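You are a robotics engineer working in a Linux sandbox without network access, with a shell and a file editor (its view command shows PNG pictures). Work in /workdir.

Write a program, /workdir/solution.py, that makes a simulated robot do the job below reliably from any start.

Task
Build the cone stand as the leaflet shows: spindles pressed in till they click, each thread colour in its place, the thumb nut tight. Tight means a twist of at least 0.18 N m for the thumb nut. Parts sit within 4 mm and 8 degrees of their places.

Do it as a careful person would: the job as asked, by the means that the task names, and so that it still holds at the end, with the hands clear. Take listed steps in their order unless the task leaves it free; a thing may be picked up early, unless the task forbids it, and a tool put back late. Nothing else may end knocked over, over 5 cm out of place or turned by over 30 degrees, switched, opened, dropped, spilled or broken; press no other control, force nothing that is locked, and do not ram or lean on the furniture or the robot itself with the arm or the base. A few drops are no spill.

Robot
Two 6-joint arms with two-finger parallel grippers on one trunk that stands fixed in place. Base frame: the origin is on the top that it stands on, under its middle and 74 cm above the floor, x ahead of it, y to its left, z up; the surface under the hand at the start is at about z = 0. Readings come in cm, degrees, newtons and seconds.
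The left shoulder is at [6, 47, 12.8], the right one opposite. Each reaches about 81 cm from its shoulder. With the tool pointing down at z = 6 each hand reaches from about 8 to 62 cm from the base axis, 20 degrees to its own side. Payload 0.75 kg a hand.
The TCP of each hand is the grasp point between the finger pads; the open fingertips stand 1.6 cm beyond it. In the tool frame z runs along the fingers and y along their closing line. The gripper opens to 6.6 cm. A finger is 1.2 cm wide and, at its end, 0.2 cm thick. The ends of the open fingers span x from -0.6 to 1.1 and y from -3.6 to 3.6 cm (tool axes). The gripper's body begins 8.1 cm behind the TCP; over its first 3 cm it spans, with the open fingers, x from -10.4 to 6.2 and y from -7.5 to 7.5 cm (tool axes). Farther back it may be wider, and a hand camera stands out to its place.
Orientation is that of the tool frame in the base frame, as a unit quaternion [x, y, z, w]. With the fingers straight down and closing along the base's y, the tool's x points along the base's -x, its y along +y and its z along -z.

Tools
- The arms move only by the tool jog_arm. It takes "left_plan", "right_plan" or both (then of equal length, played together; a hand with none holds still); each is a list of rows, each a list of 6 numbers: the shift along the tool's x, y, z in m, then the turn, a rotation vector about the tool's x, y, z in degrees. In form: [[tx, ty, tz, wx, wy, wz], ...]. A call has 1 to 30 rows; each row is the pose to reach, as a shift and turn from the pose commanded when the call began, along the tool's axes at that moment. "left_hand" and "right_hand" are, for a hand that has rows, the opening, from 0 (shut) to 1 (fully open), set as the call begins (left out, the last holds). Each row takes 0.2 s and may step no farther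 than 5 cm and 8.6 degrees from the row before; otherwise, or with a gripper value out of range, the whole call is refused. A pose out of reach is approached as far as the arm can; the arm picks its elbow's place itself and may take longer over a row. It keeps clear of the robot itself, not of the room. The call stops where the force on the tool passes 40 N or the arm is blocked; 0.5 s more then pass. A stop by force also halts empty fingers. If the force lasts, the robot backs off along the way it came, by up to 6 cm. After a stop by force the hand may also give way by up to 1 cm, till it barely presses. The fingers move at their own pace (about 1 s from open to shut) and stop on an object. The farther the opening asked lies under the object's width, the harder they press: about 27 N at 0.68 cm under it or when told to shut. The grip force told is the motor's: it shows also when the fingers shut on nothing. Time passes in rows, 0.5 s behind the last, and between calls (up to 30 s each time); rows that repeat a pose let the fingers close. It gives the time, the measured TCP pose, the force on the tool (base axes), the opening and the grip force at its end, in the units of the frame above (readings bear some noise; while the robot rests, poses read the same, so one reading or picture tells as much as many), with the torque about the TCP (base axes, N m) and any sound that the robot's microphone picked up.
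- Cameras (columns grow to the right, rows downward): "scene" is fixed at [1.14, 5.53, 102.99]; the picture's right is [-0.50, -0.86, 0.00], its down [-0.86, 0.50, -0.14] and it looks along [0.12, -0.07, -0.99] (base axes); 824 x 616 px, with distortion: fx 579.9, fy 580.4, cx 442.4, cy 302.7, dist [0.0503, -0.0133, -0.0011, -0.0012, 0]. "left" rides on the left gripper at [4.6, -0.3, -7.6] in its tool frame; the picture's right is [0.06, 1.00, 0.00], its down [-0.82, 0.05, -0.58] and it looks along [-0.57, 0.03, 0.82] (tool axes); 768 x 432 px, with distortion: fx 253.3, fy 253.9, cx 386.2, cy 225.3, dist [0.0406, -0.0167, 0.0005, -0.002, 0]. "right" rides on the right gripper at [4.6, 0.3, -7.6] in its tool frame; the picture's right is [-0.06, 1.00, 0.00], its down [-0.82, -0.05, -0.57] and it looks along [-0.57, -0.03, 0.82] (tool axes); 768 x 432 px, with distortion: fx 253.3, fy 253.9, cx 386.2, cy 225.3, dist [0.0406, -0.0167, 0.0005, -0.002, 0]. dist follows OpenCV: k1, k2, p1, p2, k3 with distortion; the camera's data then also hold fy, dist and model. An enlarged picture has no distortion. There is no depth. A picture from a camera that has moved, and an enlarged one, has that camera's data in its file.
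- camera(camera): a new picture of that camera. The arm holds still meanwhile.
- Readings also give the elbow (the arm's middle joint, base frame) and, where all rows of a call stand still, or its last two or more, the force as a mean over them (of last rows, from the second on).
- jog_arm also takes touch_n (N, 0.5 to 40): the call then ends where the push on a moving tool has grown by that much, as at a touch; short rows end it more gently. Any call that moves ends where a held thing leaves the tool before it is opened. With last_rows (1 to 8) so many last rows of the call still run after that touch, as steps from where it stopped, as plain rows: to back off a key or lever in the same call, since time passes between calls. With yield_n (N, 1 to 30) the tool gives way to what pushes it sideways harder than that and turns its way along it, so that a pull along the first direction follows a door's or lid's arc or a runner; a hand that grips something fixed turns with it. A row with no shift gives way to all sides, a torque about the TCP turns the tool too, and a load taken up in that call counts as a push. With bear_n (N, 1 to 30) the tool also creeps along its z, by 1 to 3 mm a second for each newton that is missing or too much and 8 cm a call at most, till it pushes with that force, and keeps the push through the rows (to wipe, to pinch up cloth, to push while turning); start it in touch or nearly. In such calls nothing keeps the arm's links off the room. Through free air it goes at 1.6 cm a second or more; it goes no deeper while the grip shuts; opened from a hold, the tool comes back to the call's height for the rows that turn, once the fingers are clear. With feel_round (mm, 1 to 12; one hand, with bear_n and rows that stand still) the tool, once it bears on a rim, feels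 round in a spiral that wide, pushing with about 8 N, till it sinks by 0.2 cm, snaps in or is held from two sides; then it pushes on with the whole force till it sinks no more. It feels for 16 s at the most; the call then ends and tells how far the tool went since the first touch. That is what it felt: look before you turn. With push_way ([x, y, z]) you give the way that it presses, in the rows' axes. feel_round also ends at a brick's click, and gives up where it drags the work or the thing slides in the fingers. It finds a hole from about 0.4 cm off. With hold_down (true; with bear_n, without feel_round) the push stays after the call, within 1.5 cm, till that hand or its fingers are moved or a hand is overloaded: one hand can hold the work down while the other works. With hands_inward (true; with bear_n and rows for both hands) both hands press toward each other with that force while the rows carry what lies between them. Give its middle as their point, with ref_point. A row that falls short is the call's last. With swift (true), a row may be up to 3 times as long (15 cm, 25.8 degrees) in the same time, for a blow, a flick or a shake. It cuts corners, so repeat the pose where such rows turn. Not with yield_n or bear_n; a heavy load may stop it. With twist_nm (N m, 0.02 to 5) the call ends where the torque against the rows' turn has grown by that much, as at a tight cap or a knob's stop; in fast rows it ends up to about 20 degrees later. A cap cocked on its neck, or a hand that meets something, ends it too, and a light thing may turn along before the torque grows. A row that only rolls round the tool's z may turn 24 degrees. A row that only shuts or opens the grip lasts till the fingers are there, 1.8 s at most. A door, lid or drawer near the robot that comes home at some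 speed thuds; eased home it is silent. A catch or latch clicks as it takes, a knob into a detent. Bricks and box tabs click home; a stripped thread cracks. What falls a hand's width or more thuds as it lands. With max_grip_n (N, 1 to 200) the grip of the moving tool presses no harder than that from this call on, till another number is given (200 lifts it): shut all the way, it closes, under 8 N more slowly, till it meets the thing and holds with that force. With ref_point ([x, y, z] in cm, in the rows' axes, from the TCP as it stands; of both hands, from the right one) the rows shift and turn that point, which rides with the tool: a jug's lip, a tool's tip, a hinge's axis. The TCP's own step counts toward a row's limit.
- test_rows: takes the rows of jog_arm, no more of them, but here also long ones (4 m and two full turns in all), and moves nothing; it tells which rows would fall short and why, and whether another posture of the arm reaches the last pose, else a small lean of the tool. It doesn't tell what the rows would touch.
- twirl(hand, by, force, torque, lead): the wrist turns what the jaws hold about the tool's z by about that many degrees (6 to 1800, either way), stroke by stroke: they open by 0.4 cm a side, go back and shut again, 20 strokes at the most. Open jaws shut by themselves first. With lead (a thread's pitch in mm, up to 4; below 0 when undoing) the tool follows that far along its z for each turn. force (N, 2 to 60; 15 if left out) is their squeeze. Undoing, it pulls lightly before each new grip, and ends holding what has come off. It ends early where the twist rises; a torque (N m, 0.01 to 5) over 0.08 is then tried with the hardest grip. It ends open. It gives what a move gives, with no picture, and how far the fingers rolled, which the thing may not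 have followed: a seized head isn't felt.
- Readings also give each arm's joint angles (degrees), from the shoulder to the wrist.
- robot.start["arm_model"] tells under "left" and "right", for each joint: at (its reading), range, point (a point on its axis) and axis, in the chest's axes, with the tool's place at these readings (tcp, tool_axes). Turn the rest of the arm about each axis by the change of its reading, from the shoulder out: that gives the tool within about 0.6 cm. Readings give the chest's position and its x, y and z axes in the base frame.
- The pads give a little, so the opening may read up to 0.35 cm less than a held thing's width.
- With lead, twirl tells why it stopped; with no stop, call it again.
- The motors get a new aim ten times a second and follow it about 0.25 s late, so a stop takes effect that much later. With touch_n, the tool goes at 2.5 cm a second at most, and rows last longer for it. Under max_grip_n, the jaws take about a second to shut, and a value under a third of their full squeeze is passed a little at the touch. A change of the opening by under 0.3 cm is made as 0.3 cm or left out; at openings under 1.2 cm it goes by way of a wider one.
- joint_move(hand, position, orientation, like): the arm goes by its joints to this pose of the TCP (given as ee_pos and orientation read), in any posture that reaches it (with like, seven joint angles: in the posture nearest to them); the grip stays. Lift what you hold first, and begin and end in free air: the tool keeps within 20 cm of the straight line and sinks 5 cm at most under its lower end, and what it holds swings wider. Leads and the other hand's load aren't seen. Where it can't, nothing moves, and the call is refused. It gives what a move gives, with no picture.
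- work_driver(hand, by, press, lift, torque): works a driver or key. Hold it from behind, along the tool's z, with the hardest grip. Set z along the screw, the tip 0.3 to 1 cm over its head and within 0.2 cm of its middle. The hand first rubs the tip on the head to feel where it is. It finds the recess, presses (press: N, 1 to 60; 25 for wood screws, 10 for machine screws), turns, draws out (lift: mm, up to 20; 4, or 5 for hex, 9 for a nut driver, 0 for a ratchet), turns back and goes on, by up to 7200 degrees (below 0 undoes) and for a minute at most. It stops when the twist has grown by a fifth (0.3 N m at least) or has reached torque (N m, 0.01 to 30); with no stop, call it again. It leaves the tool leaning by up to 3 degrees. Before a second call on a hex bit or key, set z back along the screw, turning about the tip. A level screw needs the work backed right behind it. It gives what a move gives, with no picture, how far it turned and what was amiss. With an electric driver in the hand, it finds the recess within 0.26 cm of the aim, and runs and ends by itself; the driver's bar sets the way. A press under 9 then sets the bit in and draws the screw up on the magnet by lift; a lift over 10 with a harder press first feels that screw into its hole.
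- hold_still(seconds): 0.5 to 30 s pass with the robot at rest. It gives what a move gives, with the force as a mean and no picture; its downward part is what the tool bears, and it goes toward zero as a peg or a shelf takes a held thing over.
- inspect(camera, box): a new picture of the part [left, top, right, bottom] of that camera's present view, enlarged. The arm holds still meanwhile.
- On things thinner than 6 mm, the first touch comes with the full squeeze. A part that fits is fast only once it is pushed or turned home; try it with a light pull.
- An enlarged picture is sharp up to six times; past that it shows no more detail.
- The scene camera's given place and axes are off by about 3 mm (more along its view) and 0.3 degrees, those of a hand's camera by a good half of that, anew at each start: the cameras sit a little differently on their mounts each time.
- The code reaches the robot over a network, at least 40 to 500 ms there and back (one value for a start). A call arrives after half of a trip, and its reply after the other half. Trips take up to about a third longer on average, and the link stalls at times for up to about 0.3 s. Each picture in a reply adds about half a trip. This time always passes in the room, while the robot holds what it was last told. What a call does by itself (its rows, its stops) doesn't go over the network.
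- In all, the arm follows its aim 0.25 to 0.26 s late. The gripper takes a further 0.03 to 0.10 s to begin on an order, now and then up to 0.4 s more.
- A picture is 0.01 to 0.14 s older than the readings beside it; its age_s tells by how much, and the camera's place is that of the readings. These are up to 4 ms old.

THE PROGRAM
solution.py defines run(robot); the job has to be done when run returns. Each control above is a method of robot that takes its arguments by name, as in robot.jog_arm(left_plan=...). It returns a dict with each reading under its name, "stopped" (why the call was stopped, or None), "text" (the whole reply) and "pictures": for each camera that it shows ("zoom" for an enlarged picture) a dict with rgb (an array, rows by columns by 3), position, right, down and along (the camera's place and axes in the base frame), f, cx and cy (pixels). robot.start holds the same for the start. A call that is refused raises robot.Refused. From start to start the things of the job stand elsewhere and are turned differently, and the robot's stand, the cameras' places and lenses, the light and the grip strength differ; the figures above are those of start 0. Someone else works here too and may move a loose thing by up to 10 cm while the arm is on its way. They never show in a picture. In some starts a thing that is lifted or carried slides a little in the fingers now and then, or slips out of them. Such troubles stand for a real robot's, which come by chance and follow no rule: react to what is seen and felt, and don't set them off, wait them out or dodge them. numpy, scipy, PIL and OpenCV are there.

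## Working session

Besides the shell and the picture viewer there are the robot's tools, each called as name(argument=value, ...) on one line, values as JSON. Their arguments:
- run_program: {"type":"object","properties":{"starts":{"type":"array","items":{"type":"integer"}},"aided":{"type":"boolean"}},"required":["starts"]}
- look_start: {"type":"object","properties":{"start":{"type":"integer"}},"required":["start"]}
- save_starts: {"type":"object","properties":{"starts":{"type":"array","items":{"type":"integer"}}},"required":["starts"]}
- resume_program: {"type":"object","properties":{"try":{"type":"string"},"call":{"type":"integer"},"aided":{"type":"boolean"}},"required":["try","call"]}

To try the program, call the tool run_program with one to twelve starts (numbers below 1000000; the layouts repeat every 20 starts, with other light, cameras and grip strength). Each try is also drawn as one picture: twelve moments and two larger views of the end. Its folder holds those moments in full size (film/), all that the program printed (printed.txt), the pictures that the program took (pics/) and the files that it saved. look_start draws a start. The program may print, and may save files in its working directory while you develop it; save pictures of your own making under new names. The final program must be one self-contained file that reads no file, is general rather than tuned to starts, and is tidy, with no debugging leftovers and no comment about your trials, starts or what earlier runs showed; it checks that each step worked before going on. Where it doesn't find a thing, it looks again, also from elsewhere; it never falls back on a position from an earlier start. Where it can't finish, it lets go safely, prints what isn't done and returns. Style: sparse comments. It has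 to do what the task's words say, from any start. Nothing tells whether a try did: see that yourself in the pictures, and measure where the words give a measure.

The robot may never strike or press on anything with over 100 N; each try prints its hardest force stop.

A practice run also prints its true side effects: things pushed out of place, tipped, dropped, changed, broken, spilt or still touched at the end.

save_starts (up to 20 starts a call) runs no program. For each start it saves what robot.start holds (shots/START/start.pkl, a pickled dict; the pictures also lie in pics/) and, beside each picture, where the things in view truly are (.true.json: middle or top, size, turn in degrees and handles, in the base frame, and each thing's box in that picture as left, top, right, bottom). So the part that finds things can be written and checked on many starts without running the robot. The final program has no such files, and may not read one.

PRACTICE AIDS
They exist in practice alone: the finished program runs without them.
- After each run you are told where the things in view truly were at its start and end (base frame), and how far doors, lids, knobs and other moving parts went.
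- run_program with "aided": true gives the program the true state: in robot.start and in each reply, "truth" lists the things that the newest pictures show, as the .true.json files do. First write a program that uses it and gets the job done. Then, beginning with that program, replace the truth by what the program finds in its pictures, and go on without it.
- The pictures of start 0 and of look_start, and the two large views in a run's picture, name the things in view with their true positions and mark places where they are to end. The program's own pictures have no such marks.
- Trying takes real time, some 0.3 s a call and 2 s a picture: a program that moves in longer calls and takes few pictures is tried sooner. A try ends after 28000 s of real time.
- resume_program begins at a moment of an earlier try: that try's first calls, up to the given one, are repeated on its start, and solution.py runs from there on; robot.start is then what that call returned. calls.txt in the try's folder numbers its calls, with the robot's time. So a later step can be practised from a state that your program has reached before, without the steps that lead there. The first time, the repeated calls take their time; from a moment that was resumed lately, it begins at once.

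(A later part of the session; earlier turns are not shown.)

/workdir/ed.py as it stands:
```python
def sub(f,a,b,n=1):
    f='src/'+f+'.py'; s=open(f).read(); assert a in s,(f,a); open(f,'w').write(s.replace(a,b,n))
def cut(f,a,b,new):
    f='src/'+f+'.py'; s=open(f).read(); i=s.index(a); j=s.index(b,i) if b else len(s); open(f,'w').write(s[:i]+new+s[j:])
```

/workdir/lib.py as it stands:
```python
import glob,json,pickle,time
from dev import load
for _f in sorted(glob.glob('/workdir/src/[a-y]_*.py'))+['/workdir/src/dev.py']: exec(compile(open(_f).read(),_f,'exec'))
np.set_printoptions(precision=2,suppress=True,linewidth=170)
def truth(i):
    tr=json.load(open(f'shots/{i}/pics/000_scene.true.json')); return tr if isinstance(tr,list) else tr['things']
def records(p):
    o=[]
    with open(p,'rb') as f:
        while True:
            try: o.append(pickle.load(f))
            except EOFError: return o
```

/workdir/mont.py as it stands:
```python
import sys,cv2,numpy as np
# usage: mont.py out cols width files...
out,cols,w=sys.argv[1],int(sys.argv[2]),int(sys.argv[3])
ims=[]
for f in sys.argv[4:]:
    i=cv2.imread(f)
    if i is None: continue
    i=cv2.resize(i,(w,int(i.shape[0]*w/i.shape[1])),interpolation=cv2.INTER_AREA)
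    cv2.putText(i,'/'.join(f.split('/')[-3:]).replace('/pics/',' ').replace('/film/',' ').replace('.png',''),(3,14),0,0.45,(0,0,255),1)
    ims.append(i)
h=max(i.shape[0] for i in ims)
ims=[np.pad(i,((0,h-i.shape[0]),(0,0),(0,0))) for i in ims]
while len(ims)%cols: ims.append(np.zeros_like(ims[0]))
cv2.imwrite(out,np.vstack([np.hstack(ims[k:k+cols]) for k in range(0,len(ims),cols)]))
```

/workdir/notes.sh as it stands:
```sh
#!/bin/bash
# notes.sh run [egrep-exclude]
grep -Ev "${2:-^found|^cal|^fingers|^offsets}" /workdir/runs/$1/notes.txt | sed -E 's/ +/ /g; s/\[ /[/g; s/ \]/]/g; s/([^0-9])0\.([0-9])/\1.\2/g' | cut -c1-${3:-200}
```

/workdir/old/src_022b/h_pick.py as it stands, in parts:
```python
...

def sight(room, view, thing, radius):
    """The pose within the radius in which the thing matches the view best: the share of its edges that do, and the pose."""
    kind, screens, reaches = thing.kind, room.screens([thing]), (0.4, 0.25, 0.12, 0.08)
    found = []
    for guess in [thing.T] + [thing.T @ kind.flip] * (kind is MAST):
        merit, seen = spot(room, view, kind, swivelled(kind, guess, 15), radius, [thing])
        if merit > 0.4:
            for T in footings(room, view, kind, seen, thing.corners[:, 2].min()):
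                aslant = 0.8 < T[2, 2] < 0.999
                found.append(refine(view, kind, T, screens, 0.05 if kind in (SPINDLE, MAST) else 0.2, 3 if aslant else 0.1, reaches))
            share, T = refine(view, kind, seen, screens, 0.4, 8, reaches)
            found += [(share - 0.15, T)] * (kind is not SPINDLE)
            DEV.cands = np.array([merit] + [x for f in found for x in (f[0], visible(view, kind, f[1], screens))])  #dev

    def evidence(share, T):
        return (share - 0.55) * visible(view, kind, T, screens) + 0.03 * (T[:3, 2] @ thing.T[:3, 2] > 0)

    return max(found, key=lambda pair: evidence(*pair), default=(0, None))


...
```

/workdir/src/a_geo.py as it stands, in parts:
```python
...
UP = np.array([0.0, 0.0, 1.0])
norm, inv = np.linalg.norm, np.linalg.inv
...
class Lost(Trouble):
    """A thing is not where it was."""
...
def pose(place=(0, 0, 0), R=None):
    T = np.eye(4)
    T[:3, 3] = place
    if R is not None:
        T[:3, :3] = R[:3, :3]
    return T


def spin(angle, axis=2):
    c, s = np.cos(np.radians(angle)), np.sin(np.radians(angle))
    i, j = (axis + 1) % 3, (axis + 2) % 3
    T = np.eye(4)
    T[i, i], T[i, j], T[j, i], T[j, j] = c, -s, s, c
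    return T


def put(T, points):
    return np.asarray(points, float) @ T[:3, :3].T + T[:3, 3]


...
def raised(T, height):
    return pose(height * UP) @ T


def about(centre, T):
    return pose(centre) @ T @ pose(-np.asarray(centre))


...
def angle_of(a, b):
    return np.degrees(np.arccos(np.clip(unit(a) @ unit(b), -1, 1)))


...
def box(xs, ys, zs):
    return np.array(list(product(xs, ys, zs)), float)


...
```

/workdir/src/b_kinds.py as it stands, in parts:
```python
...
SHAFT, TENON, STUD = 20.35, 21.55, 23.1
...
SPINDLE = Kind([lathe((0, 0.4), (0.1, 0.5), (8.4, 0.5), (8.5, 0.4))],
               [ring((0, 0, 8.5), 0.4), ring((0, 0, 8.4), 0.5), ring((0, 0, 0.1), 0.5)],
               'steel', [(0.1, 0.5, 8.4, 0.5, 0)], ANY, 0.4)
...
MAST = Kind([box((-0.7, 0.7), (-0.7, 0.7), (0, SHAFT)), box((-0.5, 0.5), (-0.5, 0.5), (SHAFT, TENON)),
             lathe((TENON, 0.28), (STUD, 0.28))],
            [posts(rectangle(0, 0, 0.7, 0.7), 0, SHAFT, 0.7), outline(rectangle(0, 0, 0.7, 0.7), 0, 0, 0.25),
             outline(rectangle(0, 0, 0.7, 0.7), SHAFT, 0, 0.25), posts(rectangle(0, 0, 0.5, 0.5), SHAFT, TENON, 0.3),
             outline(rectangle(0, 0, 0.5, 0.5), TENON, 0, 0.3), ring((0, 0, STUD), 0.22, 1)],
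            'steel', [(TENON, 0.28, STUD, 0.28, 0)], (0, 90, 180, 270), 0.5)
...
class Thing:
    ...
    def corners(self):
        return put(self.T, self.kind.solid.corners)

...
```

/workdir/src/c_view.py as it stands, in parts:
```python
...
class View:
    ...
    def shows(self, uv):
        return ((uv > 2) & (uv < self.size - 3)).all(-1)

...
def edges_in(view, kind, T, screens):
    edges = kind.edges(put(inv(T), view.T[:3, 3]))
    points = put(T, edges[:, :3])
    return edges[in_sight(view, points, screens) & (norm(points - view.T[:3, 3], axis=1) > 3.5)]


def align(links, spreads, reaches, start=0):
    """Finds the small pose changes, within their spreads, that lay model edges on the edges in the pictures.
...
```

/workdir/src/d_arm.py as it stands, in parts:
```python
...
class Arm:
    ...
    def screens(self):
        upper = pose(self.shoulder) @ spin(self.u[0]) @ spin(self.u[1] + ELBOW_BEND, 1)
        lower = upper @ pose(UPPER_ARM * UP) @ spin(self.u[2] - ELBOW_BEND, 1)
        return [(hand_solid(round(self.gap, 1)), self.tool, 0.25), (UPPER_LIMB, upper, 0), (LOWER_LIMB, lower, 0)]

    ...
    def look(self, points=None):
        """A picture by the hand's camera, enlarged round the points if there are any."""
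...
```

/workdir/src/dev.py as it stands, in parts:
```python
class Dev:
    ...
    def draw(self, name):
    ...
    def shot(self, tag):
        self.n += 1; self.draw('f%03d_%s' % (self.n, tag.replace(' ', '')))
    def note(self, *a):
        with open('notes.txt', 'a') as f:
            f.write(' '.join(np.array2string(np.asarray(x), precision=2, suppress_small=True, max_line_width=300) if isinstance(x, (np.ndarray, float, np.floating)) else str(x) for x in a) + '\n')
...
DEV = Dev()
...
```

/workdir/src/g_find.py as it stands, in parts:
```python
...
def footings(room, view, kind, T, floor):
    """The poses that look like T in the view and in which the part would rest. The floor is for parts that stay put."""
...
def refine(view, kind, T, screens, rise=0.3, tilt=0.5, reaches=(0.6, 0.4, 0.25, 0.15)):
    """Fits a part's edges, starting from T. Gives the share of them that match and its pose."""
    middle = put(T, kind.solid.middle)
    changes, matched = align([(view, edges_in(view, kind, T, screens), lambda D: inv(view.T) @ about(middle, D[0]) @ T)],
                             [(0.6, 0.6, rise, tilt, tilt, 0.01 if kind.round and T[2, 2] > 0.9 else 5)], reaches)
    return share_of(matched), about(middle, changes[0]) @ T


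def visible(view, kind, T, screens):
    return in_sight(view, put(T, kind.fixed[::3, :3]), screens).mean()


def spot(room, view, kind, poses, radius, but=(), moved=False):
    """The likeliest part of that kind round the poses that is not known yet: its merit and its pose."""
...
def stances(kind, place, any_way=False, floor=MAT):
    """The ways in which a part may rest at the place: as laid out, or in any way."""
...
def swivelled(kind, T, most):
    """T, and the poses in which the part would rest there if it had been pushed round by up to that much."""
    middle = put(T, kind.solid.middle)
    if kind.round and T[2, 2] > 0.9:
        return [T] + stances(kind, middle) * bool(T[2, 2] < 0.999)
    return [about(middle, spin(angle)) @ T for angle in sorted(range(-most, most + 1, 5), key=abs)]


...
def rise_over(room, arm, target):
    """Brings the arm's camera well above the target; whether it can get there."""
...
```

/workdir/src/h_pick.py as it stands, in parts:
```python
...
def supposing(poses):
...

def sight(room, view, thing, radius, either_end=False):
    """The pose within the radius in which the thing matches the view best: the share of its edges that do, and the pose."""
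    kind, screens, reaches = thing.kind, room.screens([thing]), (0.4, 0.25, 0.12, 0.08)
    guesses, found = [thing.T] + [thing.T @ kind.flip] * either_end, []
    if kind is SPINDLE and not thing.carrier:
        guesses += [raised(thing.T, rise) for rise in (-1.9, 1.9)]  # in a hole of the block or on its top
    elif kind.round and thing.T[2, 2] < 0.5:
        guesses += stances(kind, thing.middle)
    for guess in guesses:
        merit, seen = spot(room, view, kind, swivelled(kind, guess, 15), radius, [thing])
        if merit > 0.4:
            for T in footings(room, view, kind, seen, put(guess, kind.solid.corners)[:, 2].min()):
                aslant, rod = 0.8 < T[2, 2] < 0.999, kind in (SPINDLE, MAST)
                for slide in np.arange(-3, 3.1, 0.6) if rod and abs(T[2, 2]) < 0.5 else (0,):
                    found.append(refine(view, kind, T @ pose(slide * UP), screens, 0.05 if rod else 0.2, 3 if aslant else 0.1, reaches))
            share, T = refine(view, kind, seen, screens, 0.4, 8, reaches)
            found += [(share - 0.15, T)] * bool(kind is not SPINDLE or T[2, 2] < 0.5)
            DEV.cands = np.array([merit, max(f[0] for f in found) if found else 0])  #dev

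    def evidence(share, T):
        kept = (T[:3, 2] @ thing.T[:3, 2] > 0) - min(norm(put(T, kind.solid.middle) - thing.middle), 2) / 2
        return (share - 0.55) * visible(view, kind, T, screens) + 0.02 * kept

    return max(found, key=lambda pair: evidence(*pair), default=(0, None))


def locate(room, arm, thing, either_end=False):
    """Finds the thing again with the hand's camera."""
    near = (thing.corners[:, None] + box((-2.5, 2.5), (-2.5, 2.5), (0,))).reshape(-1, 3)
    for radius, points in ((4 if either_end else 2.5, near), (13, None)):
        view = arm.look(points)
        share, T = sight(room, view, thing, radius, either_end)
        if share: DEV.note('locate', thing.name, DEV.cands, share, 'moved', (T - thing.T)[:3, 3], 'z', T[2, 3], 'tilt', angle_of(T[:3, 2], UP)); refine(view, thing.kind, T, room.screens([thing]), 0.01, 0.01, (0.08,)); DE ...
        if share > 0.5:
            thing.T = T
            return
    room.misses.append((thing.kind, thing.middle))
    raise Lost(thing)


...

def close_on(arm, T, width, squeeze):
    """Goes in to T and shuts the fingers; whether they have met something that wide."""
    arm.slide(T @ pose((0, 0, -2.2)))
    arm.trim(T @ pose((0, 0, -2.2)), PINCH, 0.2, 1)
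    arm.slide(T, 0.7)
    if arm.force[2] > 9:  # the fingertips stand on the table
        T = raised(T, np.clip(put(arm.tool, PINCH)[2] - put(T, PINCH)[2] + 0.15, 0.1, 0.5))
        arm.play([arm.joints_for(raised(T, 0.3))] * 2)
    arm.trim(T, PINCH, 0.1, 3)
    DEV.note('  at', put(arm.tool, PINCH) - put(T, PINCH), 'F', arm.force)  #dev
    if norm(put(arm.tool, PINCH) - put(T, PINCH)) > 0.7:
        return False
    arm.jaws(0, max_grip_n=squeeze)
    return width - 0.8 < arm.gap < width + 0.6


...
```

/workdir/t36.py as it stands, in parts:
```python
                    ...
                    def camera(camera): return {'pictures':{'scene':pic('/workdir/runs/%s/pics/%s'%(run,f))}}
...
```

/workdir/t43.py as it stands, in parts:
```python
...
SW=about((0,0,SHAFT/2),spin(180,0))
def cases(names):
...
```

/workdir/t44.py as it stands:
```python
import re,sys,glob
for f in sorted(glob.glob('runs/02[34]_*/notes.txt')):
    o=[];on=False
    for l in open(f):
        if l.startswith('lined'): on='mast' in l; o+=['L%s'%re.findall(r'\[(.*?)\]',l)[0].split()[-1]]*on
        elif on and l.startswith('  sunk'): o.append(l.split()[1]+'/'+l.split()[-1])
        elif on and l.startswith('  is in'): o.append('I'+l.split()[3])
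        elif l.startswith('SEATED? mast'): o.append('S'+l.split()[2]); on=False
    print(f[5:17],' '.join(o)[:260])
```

```bash
cd /workdir; cat > e1.py <<'EOF'
from ed import *
sub('h_pick',"def sight(room, view, thing, radius, either_end=False):","def sight(room, view, thing, radius):")
sub('h_pick',"guesses, found = [thing.T] + [thing.T @ kind.flip] * either_end, []","guesses, found = [thing.T], []")
cut('h_pick',"def locate(","def close_on(",'''def sight_mast(room, view, mast, radius, lead):
    """As sight, but with the mast's ends swapped if that fits so much better. They differ most at the tenon."""
    def support(T):
        if T is None:
            return -99
        edges = edges_in(view, MAST, T, room.screens([mast]))
        _, (matched,) = align([(view, edges, lambda D: inv(view.T) @ T @ D[0])], [np.full(6, 0.01)], (0.1,))
        return (matched - 0.4) @ (1 + 2 * (abs(edges[:, 2] - TENON + 0.5) < 0.6))

    kept = sight(room, view, mast, radius)
    with supposing({mast: (kept[1] if kept[0] else mast.T) @ about(SHAFT / 2 * UP, spin(180, 0))}):
        swapped = sight(room, view, mast, 2.5 if kept[0] else radius)
    DEV.support = np.array([support(kept[1]), support(swapped[1])]); DEV.note('  ends', DEV.support)  #dev
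    return swapped if support(swapped[1]) > support(kept[1]) + lead else kept


def locate(room, arm, thing, from_afar=False):
    """Finds the thing again with the hand's camera."""
    near = (thing.corners[:, None] + box((-2.5, 2.5), (-2.5, 2.5), (0,))).reshape(-1, 3)
    for radius, points in ((4 if from_afar else 2.5, near), (13, None)):
        view = arm.look(points)
        if thing.kind is MAST:
            share, T = sight_mast(room, view, thing, radius, 4 if from_afar else 12)
        else:
            share, T = sight(room, view, thing, radius)
        if share: DEV.note('locate', thing.name, DEV.cands, share, 'moved', (T - thing.T)[:3, 3], 'z', T[2, 3], 'tilt', angle_of(T[:3, 2], UP)); refine(view, thing.kind, T, room.screens([thing]), 0.01, 0.01, (0.08,)); DEV.shot(thing.name)  #dev
        if share > 0.5:
            thing.T = T
            return
    room.misses.append((thing.kind, thing.middle))
    raise Lost(thing)


def look_over(room, thing):
    """Finds the thing again from well above, where all of it shows."""
    for arm in sorted(room.arms, key=lambda arm: norm(arm.shoulder - thing.middle)):
        if rise_over(room, arm, thing.middle):
            return locate(room, arm, thing, thing.kind is MAST)


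''')
EOF
python3 e1.py; cat > t46.py <<'EOF'
from t43 import *
rng=np.random.default_rng(int(sys.argv[2])); bad=0; n=0; o=[]
for run,c,hover,true,v,room,th,yaw in cases([sys.argv[1]]):
    s='%s %d %s:'%(run[-3:],c,'H' if hover else 'f'); flag=False
    for k,G in enumerate((true,true@SW,true@MAST.flip)):
        if hover and k==2: continue
        th.T=pose(rng.normal(0,(.15,.2,0) if hover else (.5,1.,0)))@G; t0=time.time()
        sh,T=sight_mast(room,v,th,2.5 if hover else 4,12 if hover else 4)
        if T is None: s+=' NONE'; flag=True; continue
        ok=T[:3,2]@true[:3,2]>0; e=(put(T,MAST.solid.middle)-put(true,MAST.solid.middle))[:2]
        s+=' | %.2f %s %s %s'%(sh,DEV.support.round(),e.round(1),'' if ok else 'WRONG'); flag|=(not ok and (not hover or k==0)) or ok and norm(e)>.8
    n+=1; bad+=flag
    if flag or '-v' in sys.argv: print(s,'%.1fs'%(time.time()-t0),flush=True)
print(n,bad)
EOF
(timeout 550 python3 t46.py mc.pkl 0 > /tmp/o1 2>&1 & timeout 550 python3 t46.py md.pkl 1 -v > /tmp/o2 2>&1; wait); cat /tmp/o1 | cut -c1-170; cut -c1-170 /tmp/o2 | tail -45
```

```text
239 513 H: | 0.86 [33. 34.] [ 0.1 -1. ]  | 0.94 [34. 33.] [0.  1.9] WRONG 0.7s
20 1
105 43 f: | 0.64 [42. 41.] [ 0.1 -0.3]  | 0.74 [12. 71.] [ 0.4 -0.4]  | 0.75 [30. 70.] [ 0.5 -0.7]  0.8s
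106 41 f: | 0.71 [46. 22.] [0.1 0.2]  | 0.71 [22. 51.] [ 0.1 -0.4]  | 0.72 [22. 51.] [ 0.1 -0.4]  0.8s
202 36 f: | 0.75 [65. 33.] [ 0.  -0.2]  | 0.76 [48. 66.] [ 0.  -0.2]  | 0.76 [34. 66.] [ 0.  -0.2]  0.8s
202 38 H: | 0.82 [42. 36.] [0.2 0.3]  | 0.82 [25. 42.] [0.2 0.3]  0.6s
205 24 f: | 0.85 [69. 30.] [ 0.  -0.1]  | 0.85 [30. 69.] [ 0.  -0.1]  | 0.85 [30. 69.] [ 0.  -0.1]  0.7s
205 26 H: | 0.98 [56. 46.] [0.  0.1]  | 0.94 [45. 55.] [-0.   2.9] WRONG 0.6s
206 24 f: | 0.77 [67. 39.] [ 0.1 -0. ]  | 0.72 [39. 63.] [ 0.1 -0.1]  | 0.77 [44. 65.] [ 0.  -0.2]  0.7s
206 26 H: | 0.89 [40. 27.] [0.  0.1]  | 0.91 [27. 40.] [0.  0.1]  0.6s
208 22 f: | 0.66 [87. 32.] [0.3 0.2]  | 0.66 [48. 86.] [0.2 0.2]  | 0.66 [48. 86.] [0.2 0.2]  0.7s
208 24 H: | 0.90 [28. 27.] [0.2 0.4]  | 0.79 [26. 27.] [0.2 2.5] WRONG 0.7s
209 24 f: | 0.68 [51. 26.] [0.1 0.1]  | 0.69 [42. 90.] [0.5 0.2]  | 0.69 [41. 91.] [0.5 0.2]  0.9s
209 26 H: | 0.92 [47. 44.] [0.2 0.3]  | 0.89 [44. 42.] [0.2 2.9] WRONG 0.7s
211 36 f: | 0.69 [87. 27.] [0.4 0. ]  | 0.68 [26. 63.] [ 0.1 -0.1]  | 0.69 [32. 87.] [0.4 0. ]  0.9s
211 38 H: | 0.97 [36. 25.] [0.  0.2]  | 0.82 [25. 36.] [0.  2.9] WRONG 0.8s
213 36 f: | 0.80 [70. 37.] [ 0.  -0.3]  | 0.77 [37. 70.] [ 0.  -0.3]  | 0.77 [44. 69.] [ 0.  -0.3]  0.7s
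213 38 H: | 0.88 [28. 16.] [ 0.2 -3.8]  | 0.66 [20. 28.] [0.2 2.9] WRONG 0.8s
213 40 H: | 0.78 [24. 15.] [ 0.2 -3.3]  | 0.72 [17. 25.] [ 0.2 -1.7] WRONG 0.7s
213 42 H: | 0.73 [71. 25.] [0.3 0.2]  | 0.70 [25. 27.] [0.3 1.6] WRONG 0.8s
215 34 f: | 0.70 [68. 37.] [ 0.3 -0.2]  | 0.70 [38. 69.] [ 0.3 -0.2]  | 0.70 [38. 68.] [ 0.3 -0.2]  0.9s
215 36 H: | 0.87 [60. 51.] [ 0.3 -0.1]  | 0.85 [51. 60.] [0.3 3.9] WRONG 0.5s
216 36 f: | 0.80 [72. 39.] [0.1 0. ]  | 0.78 [38. 67.] [ 0.1 -0. ]  | 0.77 [39. 67.] [ 0.1 -0. ]  0.6s
216 38 H: | 0.88 [32. 20.] [0.  0.3]  | 0.88 [20. 32.] [0.  0.3]  0.8s
217 28 f: | 0.80 [62. 27.] [0.  0.1]  | 0.80 [27. 62.] [0.  0.1]  | 0.80 [27. 62.] [0.  0.1]  0.7s
217 30 H: | 0.83 [32. 38.] [-0. -0.]  | 0.83 [30. 32.] [-0.   2.7] WRONG 0.6s
218 22 f: | 0.79 [69. 45.] [ 0.  -0.2]  | 0.79 [39. 73.] [ 0.  -0.2]  | 0.78 [45. 72.] [ 0.  -0.2]  0.8s
218 24 H: | 0.82 [48. 32.] [0.2 0.2]  | 0.88 [31. 47.] [0.2 0.2]  0.8s
218 32 f: | 0.53 [19. 10.] [ 4.1 -6.7]  | 0.76 [13. 32.] [ 5.5 -2.7]  | 0.79 [ 4. 32.] [ 5.5 -2.8]  0.8s
219 28 f: | 0.79 [87. 45.] [0.  0.2]  | 0.79 [45. 87.] [0.  0.2]  | 0.79 [45. 87.] [0.  0.2]  0.7s
219 30 H: | 0.97 [36. 44.] [0.2 0.5]  | 0.81 [37. 35.] [0.2 3. ] WRONG 0.7s
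29 4
```

```bash
cd /workdir; ./notes.sh 023_start213 '^found|^cal|^fing|^offs|gauge|trim' 170 | head -30; python3 t44.py 023_start213 | cut -c1-400
```

```text
STATE ready call 33 time 95.9
refresh cone holder .23 [-9.3 -3.05 .13]
locate mast [.8 .8] .8 moved [-.01 -.18 .09] z 1.97 tilt 89.99
plan mast right 5.34 3.6 tilt 50. at [0. 0. 13.5] [44.15 26.85 101.54 56.52 29.48 -89.5]
locate mast [.69 .88] .88 moved [.19 -4.13 0.] z 1.97 tilt 90.
plan mast right 6.69 3.6 tilt 60. at [0. 0. 12.] [44.25 25.34 99.46 36.72 34.25 -72.21]
locate mast [.76 .78] .77 moved [.03 1.72 .01] z 1.98 tilt 90.
plan mast right 5.41 3.6 tilt 50. at [0. 0. 13.5] [41.58 24.63 105.53 58.68 30.11 -94.05]
locate mast [.72 .72] .72 moved [.01 2.93 .04] z 2.03 tilt 89.98
plan mast right 5. 3.6 tilt 50. at [0. 0. 13.5] [43.7 27.6 101.43 57.3 29.5 89.11]
locate mast [.85 .9] .9 moved [-.09 -.13 -.04] z 1.99 tilt 90.01
 at [-.06 -.07 -.15] F [-2.9 -2.5 2.1]
grip mast 1.34 1.4 [-.07 -.02 .06] 25.5
watch 8.14 [45. 62.]
lined mast [.82 .91] [.17 .08 -.09] [.19 1.28 -.38] release 0.
 sunk -.99 [0. -.06] Fz -.7
watch 10.32 [135. 53.]
 is in .9 -1.08 [-.03 -.08] 1.57
 sunk -3.23 [-.1 .14] Fz 8.9
watch 9.41 [135. 53.]
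SEATED? mast .85 [-0. -0. 0.] [.2 -.08 -.13]
 TRUE square mast [30.8, -2.2, 14.2] -90. 0 [2.6, 25.7]
STATE step12 call 76 time 190.2
refresh cone holder .35 [2.28 3.61 .13]
plan guide bar right 6.09 4.8 tilt 28. at [0. 0. 1.17] [75.64 29.75 90.86 31.18 65.02 -118.9]
explore [.89 3.]
 explored 1 3
locate guide bar [.68 .93] .93 moved [1.37 -5.15 -.11] z .45 tilt 0.
plan guide bar right 4.29 4.8 tilt 28. at [0. 0. 1.17] [71.65 23.17 103.26 31.13 61.91 -125.96]
locate guide bar [.8 .88] .88 moved [.05 .09 .07] z .52 tilt .01
023_start202 L0.91 -0.99/1.1 I-1.05 -3.36/5.5 S0.84
023_start205 L0.92 -0.9/0.8 I-0.36 L0.83 -1.07/-0.7 I-1. -3.27/8.6 S0.87
023_start206 L0.82 -0.98/0. I-1.19 -3.48/4.3 S0.83
023_start208 L0.9 -1./-0.6 I-1.15 -3.29/7.7 S0.86
023_start209 L0.91 -1.1/0.3 I-1.16 -3.3/5.9 S0.87
023_start211 L0.83 -1.19/0.7 I-1.27 -3.28/6.3 S0.85
023_start213 L0.91 -0.99/-0.7 I-1.08 -3.23/8.9 S0.85
023_start215 L0.89 -0.94/0.3 I-1.01 -3.4/7.9 S0.89
023_start216 L0.75 -1.03/0.1 I-1.09 -3.1/8.9 S0.91
023_start217 L0.79 0.09/4.5 -0.05/2.1 0.12/3.2 L0.8 -1.28/-0.5 I-0.64 -2.78/13.3 S0.79
023_start218 L0.95 -1.12/0.3 I-1.16 -3.43/1.1 S0.89
023_start219 L0.79 -0.96/-1.6 I-0.6 -3.04/14.2 S0.82
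024_start220 L0.9 -1.09/0. I-1.18 -3.32/5.3 S0.83
024_start221 L0.72 -0.64/0.3 -0.14/-1.3 -0.7/1.5 L0.73 -0.79/1.6 I-0.8 -0.78/11.4 S0.61
024_start223 L0.6 0.51/7.4 0.53/2.3 0.48/5.9 L0.68 0.09/3.3 0.1/2.7 0.12/2.6 L0.79 0.1/2.5 0.1/3.2 0.1/2.5 L0.76 0.9/7. 1.05/3. 1.04/5.4 L0.83 0.13/3.5 0.16/-0.7 0.04/1.3 L0.74 0.09/2.7 0.15/-0.5 0.38/-1.4 L0.78 0.02/1. 0.06/0.4 0./2.4 0.46/0.1 0.27/11.8 L0.83 -0.04/2.3 -1
024_start224 L0.88 -0.95/1.9 I-0.9 -3.1/8.5 S0.84
024_start227 L0.87 -0.98/1.9 I-1. -3.34/7.9 S0.83
024_start228 L0.9 -0.03/2.3 -1.07/0.2 I-1.04 -3.2/10.5 S0.83
024_start230 L0.84 -1.05/0.7 I-1.1 -3.18/6.6 S0.74
024_start232 L0.88 -1.26/-1.9 I-1.2 -3.14/7.9 S0.84
024_start234 
024_start237 L0.89 -0.93/0.1 I-0.74 -3.2/10. S0.8
024_start238 L0.87 -1.27/1.4 I-1.16 -3.17/10. S0.79
024_start239 L0.79 -0.97/0.7 I-0.22 L0.74 -0.75/4.6 I-0.28 L0.78 -0.67/4.8 -0.67/4.4 0.12/3.9 L0.77 -0.13/3.1 -0.01/3.5 -0.75/5.6 I-1.11 -1.17/16.6 S0.8
```

```bash
cd /workdir; cat > t47.py <<'EOF'
from t43 import *
for run,c,hover,true,v,room,th,yaw in cases(['md.pkl','mc.pkl']):
    if (run[-3:],c) in (('213',38),('213',40),('239',513),('218',32)):
        scr=room.screens([th]); o=[]
        for s in np.arange(-4,4.1,.5):
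            sh,T=refine(v,MAST,true@pose(s*UP),scr,0.05,0.1,(0.4,0.25,0.12,0.08))
            e=edges_in(v,MAST,T,scr); _,(m,)=align([(v,e,lambda D:inv(v.T)@T@D[0])],[(0.01,)*6],(0.1,))
            o.append('%.1f:%.2f/%.0f'%((T-true)[1,3],sh,(m-.4)@(1+2*(abs(e[:,2]-TENON+.5)<.6))))
            if s==0: DEV.draw('/tmp/m_%s_%d'%(run[-3:],c))
        print(run,c,*o)
EOF
python3 t47.py; python3 mont.py /tmp/a.png 2 700 /tmp/m_213_38_0.jpg /tmp/m_213_40_0.jpg /tmp/m_239_513_0.jpg /tmp/m_218_32_0.jpg
```

```text
023_start213 38 3.6:0.43/-12 3.3:0.44/-12 3.0:0.31/-8 2.2:0.32/1 2.0:0.55/3 1.4:0.62/19 1.2:0.67/26 0.6:0.67/29 0.1:0.75/36 0.1:0.78/36 -1.0:0.70/25 -1.5:0.73/25 -2.0:0.74/24 -2.5:0.74/24 -3.0:0.80/27 -3.5:0.84/29 -4.0:0.82/25
023_start213 40 3.9:0.36/-23 3.3:0.40/-17 2.8:0.43/-13 2.8:0.42/-14 1.9:0.34/-5 1.5:0.56/13 1.0:0.55/22 0.6:0.59/31 -0.0:0.71/53 -0.3:0.65/35 -0.8:0.39/-5 -1.3:0.36/-3 -1.8:0.48/14 -2.5:0.68/23 -3.0:0.81/27 -3.5:0.78/24 -4.0:0.80/25
023_start218 32 4.5:0.33/-8 3.5:0.31/-14 3.5:0.31/-15 2.5:0.29/-17 1.9:0.27/-23 1.2:0.27/-26 0.3:0.28/-20 0.2:0.27/-21 -0.8:0.30/-16 -0.8:0.31/-20 -0.8:0.32/-18 -1.4:0.27/-24 -2.1:0.25/-28 -2.8:0.27/-28 -3.5:0.27/-20 -3.8:0.31/-16 -4.2:0.33/-19
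024_start239 513 4.0:0.72/12 3.5:0.73/14 3.1:0.72/13 2.6:0.75/15 2.1:0.76/16 1.5:0.76/18 -0.0:0.84/31 -0.1:0.86/32 -0.2:0.86/32 -0.9:0.86/33 -1.0:0.86/33 -1.0:0.84/33 -1.8:0.74/20 -1.9:0.64/20 -2.6:0.58/18 -2.7:0.61/18 -3.1:0.59/11
```

View /tmp/a.png

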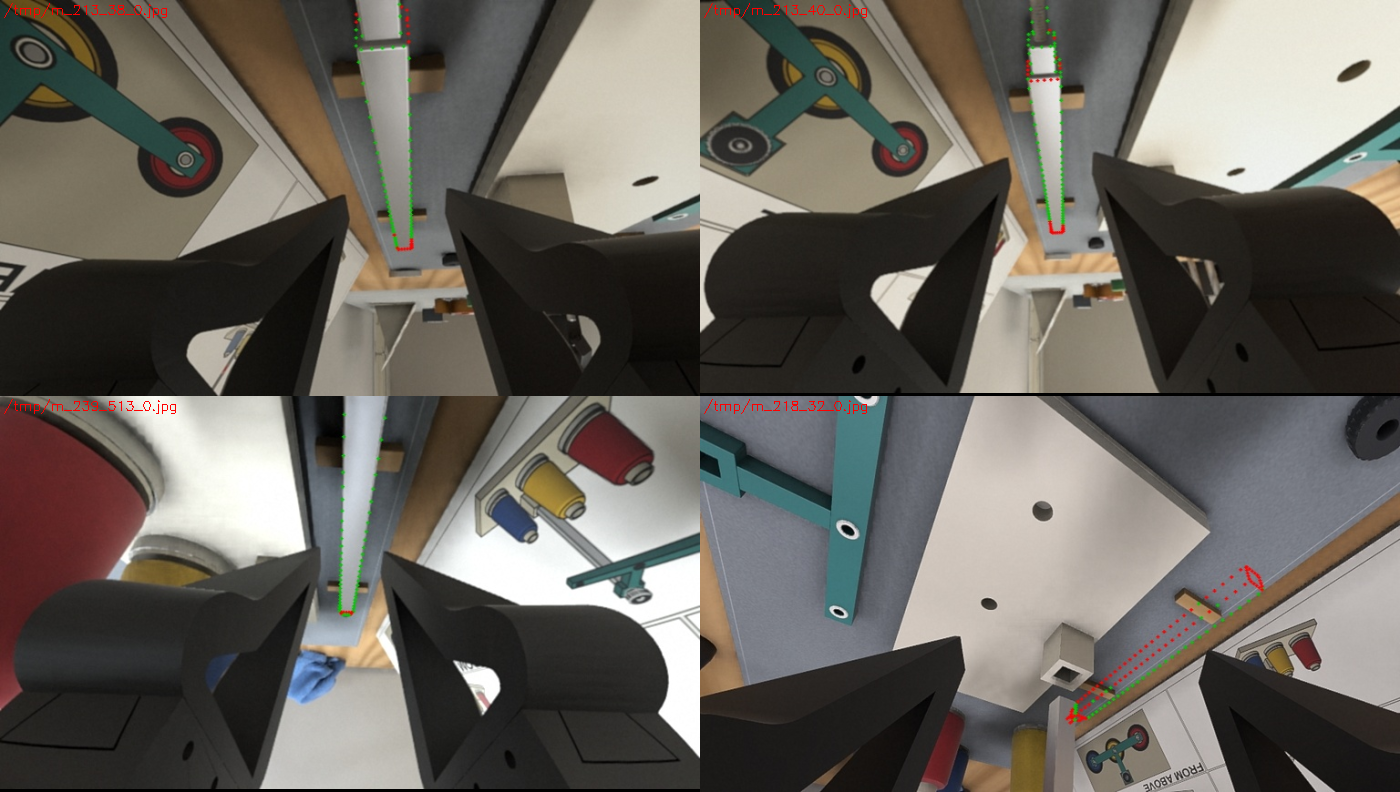

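```bash
cd /workdir; cat > e1.py <<'EOF'
from ed import *
cut('h_pick',"def sight(","def look_over(",'''def mast_support(view, T, screens):
    """How many edges speak for the mast at T. Those of the tenon, by which its ends differ, count most."""
    edges = edges_in(view, MAST, T, screens)
    _, (matched,) = align([(view, edges, lambda D: inv(view.T) @ T @ D[0])], [np.full(6, 0.01)], (0.1,))
    return (matched - 0.4) @ (1 + 2 * (abs(edges[:, 2] - TENON + 0.5) < 0.6))


def sight(room, view, thing, radius):
    """The pose within the radius in which the thing matches the view best: the share of its edges that do, and the pose."""
    kind, screens, reaches = thing.kind, room.screens([thing]), (0.4, 0.25, 0.12, 0.08)
    guesses, found = [thing.T], []
    if kind is MAST:
        guesses += [thing.T @ about(SHAFT / 2 * UP, spin(180, 0))]
    elif kind is SPINDLE and not thing.carrier:
        guesses += [raised(thing.T, rise) for rise in (-1.9, 1.9)]  # in a hole of the block or on its top
    elif kind.round and thing.T[2, 2] < 0.5:
        guesses += stances(kind, thing.middle)
    for guess in guesses:
        merit, seen = spot(room, view, kind, swivelled(kind, guess, 15), radius, [thing])
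        if merit > 0.4:
            for T in footings(room, view, kind, seen, put(guess, kind.solid.corners)[:, 2].min()):
                aslant, rod = 0.8 < T[2, 2] < 0.999, kind in (SPINDLE, MAST)
                for slide in np.arange(-3, 3.1, 0.6) if rod and abs(T[2, 2]) < 0.5 else (0,):
                    found.append(refine(view, kind, T @ pose(slide * UP), screens, 0.05 if rod else 0.2, 3 if aslant else 0.1, reaches))
            share, T = refine(view, kind, seen, screens, 0.4, 8, reaches)
            found += [(share - 0.15, T)] * bool(kind is not SPINDLE or T[2, 2] < 0.5)
            DEV.cands = np.array([merit, max(f[0] for f in found) if found else 0])  #dev

    def evidence(share, T):
        same_way, moved = T[:3, 2] @ thing.T[:3, 2] > 0, min(norm(put(T, kind.solid.middle) - thing.middle), 2)
        if kind is MAST:
            return mast_support(view, T, screens) + 60 * min(share - 0.55, 0) + (12 if radius < 3 else 4) * same_way - 2 * moved
        return (share - 0.55) * visible(view, kind, T, screens) + 0.02 * same_way - 0.01 * moved

    return max(found, key=lambda pair: evidence(*pair), default=(0, None))


def locate(room, arm, thing, radius=2.5):
    """Finds the thing again with the hand's camera."""
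    near = (thing.corners[:, None] + box((-2.5, 2.5), (-2.5, 2.5), (0,))).reshape(-1, 3)
    for radius, points in ((radius, near), (13, None)):
        view = arm.look(points)
        share, T = sight(room, view, thing, radius)
        if share: DEV.note('locate', thing.name, DEV.cands, share, 'moved', (T - thing.T)[:3, 3], 'z', T[2, 3], 'tilt', angle_of(T[:3, 2], UP)); refine(view, thing.kind, T, room.screens([thing]), 0.01, 0.01, (0.08,)); DEV.shot(thing.name)  #dev
        if share > 0.5:
            thing.T = T
            return
    room.misses.append((thing.kind, thing.middle))
    raise Lost(thing)


''')
sub('h_pick',"return locate(room, arm, thing, thing.kind is MAST)","return locate(room, arm, thing, 4)")
EOF
python3 e1.py; sed -i 's/sh,T=sight_mast(room,v,th,2.5 if hover else 4,12 if hover else 4)/sh,T=sight(room,v,th,2.5 if hover else 4)/; s/%(sh,DEV.support.round(),e.round(1)/%(sh,"z%.2f"%T[2,3],e.round(1)/' t46.py
(timeout 550 python3 t46.py mc.pkl 0 -v > /tmp/o1 2>&1 & timeout 550 python3 t46.py md.pkl 1 -v > /tmp/o2 2>&1; wait); cat /tmp/o1 | cut -c1-170; cut -c1-170 /tmp/o2 | tail -45
```

```text
220 441 f: | 0.64 z0.98 [0.3 0.1]  | 0.64 z0.98 [0.3 0.1]  | 0.65 z0.83 [0.4 0.1]  1.1s
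220 444 H: | 0.80 z2.32 [0.  0.1]  | 0.80 z2.33 [0.  0.1]  0.7s
221 459 f: | 0.72 z2.02 [ 0.3 -0. ]  | 0.71 z2.02 [ 0.3 -0. ]  | 0.71 z2.02 [ 0.3 -0. ]  1.0s
221 462 H: | 1.00 z1.98 [-0.1 -0. ]  | 1.00 z1.98 [-0.1 -0. ]  0.7s
223 437 f: | 0.68 z2.12 [ 0.2 -0.2]  | 0.68 z2.12 [ 0.2 -0.2]  | 0.69 z2.12 [ 0.2 -0.2]  1.0s
223 440 H: | 1.00 z1.98 [-0.1 -0.2]  | 0.83 z1.43 [-0.1 -0.1]  0.7s
224 458 f: | 0.65 z0.61 [ 0.3 -0.3]  | 0.65 z0.63 [ 0.3 -0.2]  | 0.65 z0.60 [ 0.3 -0.3]  1.1s
224 461 H: | 1.00 z1.98 [0.2 0.1]  | 1.00 z1.98 [0.2 0.1]  0.5s
227 444 f: | 0.67 z1.82 [0.3 0.1]  | 0.67 z1.82 [0.3 0.1]  | 0.67 z1.82 [0.3 0.1]  1.0s
227 447 H: | 0.78 z1.69 [0.2 0.1]  | 0.78 z1.69 [0.2 0.1]  0.5s
228 425 f: | 0.69 z1.91 [0.2 0.2]  | 0.69 z1.91 [0.2 0.2]  | 0.68 z0.78 [0.3 0.2]  0.9s
228 428 H: | 0.77 z2.44 [0.2 0.2]  | 0.77 z2.43 [0.2 0.2]  0.6s
230 473 f: | 0.70 z2.03 [ 0.2 -0.1]  | 0.70 z2.03 [ 0.2 -0.1]  | 0.70 z2.02 [ 0.2 -0.1]  1.0s
230 475 H: | 0.80 z1.73 [-0.  -0.1]  | 0.80 z1.73 [-0.  -0.1]  0.5s
232 535 f: | 0.85 z2.00 [0.2 0. ]  | 0.85 z2.00 [0.2 0. ]  | 0.85 z2.00 [0.2 0. ]  1.1s
232 538 H: | 0.82 z1.67 [-0.1  0. ]  | 0.82 z1.67 [-0.1  0. ]  0.6s
238 472 f: | 0.67 z0.69 [ 0.5 -0.1]  | 0.69 z1.82 [ 0.3 -0.1]  | 0.69 z1.82 [ 0.3 -0.1]  1.1s
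238 475 H: | 0.77 z1.92 [ 0.2 -0.1]  | 0.77 z1.92 [ 0.2 -0.1]  0.7s
239 510 f: | 0.73 z2.03 [0.2 0.1]  | 0.73 z2.03 [0.2 0.1]  | 0.73 z2.03 [0.2 0.1]  1.0s
239 513 H: | 0.70 z1.88 [ 0.  -1.1]  | 0.79 z2.01 [0.  1.9] WRONG 0.9s
20 1
105 43 f: | 0.50 z1.49 [ 0.2 -0.6]  | 0.49 z1.48 [ 0.2 -0.6]  | 0.64 z1.99 [ 0.1 -0.3]  1.0s
106 41 f: | 0.71 z1.99 [ 0.1 -0.4]  | 0.71 z1.99 [ 0.1 -0.4]  | 0.71 z1.99 [ 0.1 -0.4]  1.0s
202 36 f: | 0.69 z1.82 [ 0.2 -0. ]  | 0.69 z1.82 [ 0.2 -0. ]  | 0.69 z1.82 [ 0.2 -0. ]  1.0s
202 38 H: | 0.82 z2.00 [0.2 0.3]  | 0.69 z1.96 [-0.   4.2] WRONG 0.7s
205 24 f: | 0.85 z1.98 [ 0.  -0.1]  | 0.71 z1.60 [ 0.1 -0.2]  | 0.68 z1.54 [ 0.1 -0.2]  1.1s
205 26 H: | 0.84 z2.11 [0.  0.1]  | 0.89 z2.01 [-0.   2.8] WRONG 0.8s
206 24 f: | 0.65 z1.88 [0.2 0. ]  | 0.65 z1.88 [0.2 0. ]  | 0.65 z1.89 [0.2 0. ]  1.1s
206 26 H: | 0.73 z1.99 [0.  0.1]  | 0.69 z1.81 [-0.   2.9] WRONG 0.9s
208 22 f: | 0.66 z1.80 [0.3 0.2]  | 0.66 z1.80 [0.3 0.2]  | 0.66 z1.80 [0.3 0.2]  1.1s
208 24 H: | 0.78 z1.93 [0.2 0.8]  | 0.61 z1.73 [0.2 3.3] WRONG 1.0s
209 24 f: | 0.69 z0.45 [0.5 0.2]  | 0.69 z0.48 [0.5 0.2]  | 0.69 z0.49 [0.5 0.2]  1.1s
209 26 H: | 0.80 z2.16 [0.2 0.2]  | 0.85 z2.01 [0.2 2.9] WRONG 0.9s
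211 36 f: | 0.69 z0.79 [0.4 0. ]  | 0.69 z0.79 [0.4 0. ]  | 0.69 z0.80 [0.4 0. ]  1.1s
211 38 H: | 0.73 z2.00 [0.  0.3]  | 0.79 z2.03 [0.  2.2] WRONG 1.1s
213 36 f: | 0.67 z1.76 [ 0.2 -0. ]  | 0.67 z1.76 [ 0.2 -0. ]  | 0.67 z1.76 [ 0.2 -0. ]  1.0s
213 38 H: | 0.71 z1.99 [0.2 0.2]  | 0.52 z1.86 [0.2 2.7] WRONG 0.9s
213 40 H: | 0.60 z1.62 [0.2 0. ]  | 0.61 z1.65 [0.2 0.1]  0.8s
213 42 H: | 0.73 z2.03 [0.3 0.2]  | 0.72 z2.03 [0.3 0.2]  0.9s
215 34 f: | 0.70 z0.88 [ 0.3 -0.2]  | 0.69 z0.88 [ 0.3 -0.2]  | 0.70 z0.89 [ 0.3 -0.2]  0.9s
215 36 H: | 0.87 z1.99 [ 0.3 -0.1]  | 0.74 z1.96 [0.3 4. ] WRONG 0.6s
216 36 f: | 0.69 z1.81 [0.3 0.2]  | 0.69 z1.82 [0.2 0.2]  | 0.69 z1.82 [0.2 0.2]  0.8s
216 38 H: | 0.88 z1.98 [0.  0.3]  | 0.73 z1.98 [0.  2.3] WRONG 0.9s
217 28 f: | 0.70 z1.16 [0.1 0. ]  | 0.70 z1.17 [0.1 0. ]  | 0.70 z1.09 [ 0.1 -0. ]  0.9s
217 30 H: | 0.74 z2.25 [-0.  0.]  | 0.69 z2.29 [-0.   2.8] WRONG 0.7s
218 22 f: | 0.69 z1.85 [0.2 0. ]  | 0.69 z1.85 [0.2 0. ]  | 0.69 z1.85 [0.2 0. ]  1.0s
218 24 H: | 0.68 z2.30 [ 0.2 -0.1]  | 0.75 z2.20 [0.2 0.2]  0.8s
218 32 f: | 0.53 z1.30 [ 4.1 -6.7]  | 0.76 z1.31 [5.5 0.1]  | 0.45 z1.59 [ 2.9 -2.3] WRONG 0.8s
219 28 f: | 0.70 z2.10 [0.2 0.2]  | 0.71 z2.10 [0.2 0.2]  | 0.71 z2.10 [0.2 0.2]  0.8s
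219 30 H: | 0.93 z2.05 [0.2 0.3]  | 0.80 z2.03 [0.2 3. ] WRONG 0.8s
29 2
```

```bash
cd /workdir; cat > e1.py <<'EOF'
from ed import *
cut('h_pick',"def mast_support(","def sight(",'''def mast_support(view, share, T, screens):
    """How many edges speak for the mast at T. Those of the tenon, by which its ends differ, count threefold."""
    edges = edges_in(view, MAST, T, screens)
    _, (matched,) = align([(view, edges, lambda D: inv(view.T) @ T @ D[0])], [np.full(6, 0.01)], (0.1,))
    return (share - 0.4) * len(edges) + 2 * (matched[abs(edges[:, 2] - TENON + 0.5) < 0.6] - 0.4).sum()


''')
sub('h_pick',"mast_support(view, T, screens) + 60 * min(share - 0.55, 0) + (12","mast_support(view, share, T, screens) + (12")
EOF
python3 e1.py
(timeout 550 python3 t46.py mc.pkl 0 -v > /tmp/o1 2>&1 & timeout 550 python3 t46.py md.pkl 1 -v > /tmp/o2 2>&1; wait); cat /tmp/o1 /tmp/o2 | sed -E 's/ +/ /g; s/\[ /[/g; s/ \]/]/g; s/([^0-9])0\.([0-9])/\1.\2/g' | cut -c1-120
```

```text
220 441 f: | .75 z1.98 [0. -.2] | .75 z1.98 [0. -.2] | .73 z1.99 [0. -.3] .9s
220 444 H: | .95 z1.99 [0. .1] | .95 z1.99 [0. .1] .6s
221 459 f: | .80 z1.98 [.1 -0.] | .80 z1.98 [.1 -0.] | .80 z1.98 [.1 -0.] .9s
221 462 H: | 1.00 z1.98 [-.1 -0.] | 1.00 z1.98 [-.1 -0.] .6s
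223 437 f: | .79 z1.99 [0. -.2] | .78 z1.99 [0. -.2] | .75 z2.01 [0. -.2] .9s
223 440 H: | 1.00 z1.98 [-.1 -.2] | 1.00 z1.98 [-.1 -.2] .6s
224 458 f: | .65 z.61 [.3 -.3] | .65 z.63 [.3 -.2] | .65 z.60 [.3 -.3] .9s
224 461 H: | 1.00 z1.98 [.2 .1] | 1.00 z1.98 [.2 .1] .5s
227 444 f: | .79 z2.00 [.1 -.2] | .79 z2.00 [.1 -.2] | .79 z2.00 [.1 -.2] 1.0s
227 447 H: | .89 z1.98 [.2 .2] | .89 z1.98 [.2 .2] .5s
228 425 f: | .82 z2.00 [-0. -.1] | .81 z1.99 [-0. -.1] | .79 z1.99 [-0. -.1] .9s
228 428 H: | .92 z1.99 [.2 .2] | .92 z1.99 [.2 .2] .6s
230 473 f: | .78 z1.98 [0. -.1] | .78 z1.98 [0. -.1] | .78 z1.98 [0. -.1] 1.1s
230 475 H: | .80 z1.73 [-0. -.1] | .93 z1.98 [-0. -0.] .5s
232 535 f: | .85 z2.00 [.2 0.] | .85 z2.00 [.2 0.] | .85 z2.00 [.2 0.] .9s
232 538 H: | .97 z1.98 [-.1 .1] | .97 z1.98 [-.1 .1] .5s
238 472 f: | .79 z1.95 [.2 -.2] | .79 z2.00 [.1 -.3] | .79 z2.00 [.1 -.3] .9s
238 475 H: | .77 z1.92 [.2 -.1] | .77 z1.92 [.2 -.1] .6s
239 510 f: | .80 z1.98 [0. .1] | .79 z1.98 [0. .1] | .79 z1.98 [0. .1] .9s
239 513 H: | .86 z2.00 [.1 -.1] | .79 z2.01 [0. 1.9] WRONG .9s
20 0
105 43 f: | .64 z1.99 [.1 -.3] | .64 z1.99 [.1 -.3] | .64 z1.99 [.1 -.3] .8s
106 41 f: | .71 z1.99 [.1 -.4] | .71 z1.99 [.1 -.4] | .71 z1.99 [.1 -.4] .8s
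202 36 f: | .75 z2.00 [0. -.2] | .76 z2.00 [0. -.2] | .76 z2.00 [0. -.2] .8s
202 38 H: | .82 z2.00 [.2 .3] | .69 z1.96 [-0. 4.2] WRONG .6s
205 24 f: | .85 z1.98 [0. -.1] | .85 z1.98 [0. -.1] | .85 z1.98 [0. -.1] .8s
205 26 H: | .98 z2.01 [0. .1] | .94 z2.00 [-0. 2.9] WRONG .7s
206 24 f: | .77 z1.96 [.1 -0.] | .76 z1.96 [.1 -0.] | .73 z1.98 [.1 -.1] .9s
206 26 H: | .89 z1.98 [0. .1] | .77 z1.97 [-0. 5.] WRONG .7s
208 22 f: | .66 z1.80 [.3 .2] | .66 z1.80 [.3 .2] | .66 z1.80 [.3 .2] .9s
208 24 H: | .90 z2.01 [.2 .4] | .79 z1.99 [.2 2.5] WRONG .8s
209 24 f: | .69 z.45 [.5 .2] | .69 z.48 [.5 .2] | .69 z.49 [.5 .2] 1.0s
209 26 H: | .92 z2.03 [.2 .3] | .89 z2.02 [.2 2.9] WRONG .7s
211 36 f: | .69 z.79 [.4 0.] | .69 z.79 [.4 0.] | .69 z.80 [.4 0.] .8s
211 38 H: | .97 z2.02 [0. .2] | .79 z2.03 [0. 2.2] WRONG .8s
213 36 f: | .80 z1.97 [0. -.3] | .80 z1.97 [0. -.3] | .77 z1.97 [0. -.3] .8s
213 38 H: | .71 z1.99 [.2 .2] | .72 z1.99 [.2 .2] .8s
213 40 H: | .67 z1.98 [.2 .3] | .67 z1.98 [.2 .3] .8s
213 42 H: | .73 z2.03 [.3 .2] | .72 z2.03 [.3 .2] .9s
215 34 f: | .70 z.88 [.3 -.2] | .69 z.88 [.3 -.2] | .70 z.89 [.3 -.2] .8s
215 36 H: | .87 z1.99 [.3 -.1] | .83 z1.98 [.3 3.3] WRONG .6s
216 36 f: | .80 z1.96 [.1 0.] | .79 z1.95 [.1 .1] | .79 z1.95 [.1 .1] .7s
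216 38 H: | .88 z1.98 [0. .3] | .73 z1.98 [0. 2.3] WRONG .8s
217 28 f: | .80 z1.99 [0. .1] | .80 z1.99 [0. .1] | .80 z1.99 [0. .1] .8s
217 30 H: | .81 z2.04 [-0. .3] | .80 z2.06 [-0. 3.] WRONG .6s
218 22 f: | .79 z2.00 [0. -.2] | .79 z2.00 [0. -.2] | .79 z2.00 [0. -.2] .9s
218 24 H: | .82 z2.01 [.2 .2] | .86 z2.01 [.2 .2] .8s
218 32 f: | .53 z1.30 [4.1 -6.7] | .76 z1.31 [5.5 .1] | .44 z1.29 [3. -4.8] WRONG .7s
219 28 f: | .79 z2.01 [0. .2] | .79 z2.01 [0. .2] | .79 z2.01 [0. .2] .7s
219 30 H: | .97 z2.07 [.2 .3] | .81 z2.04 [.2 3.] WRONG .8s
29 1
```

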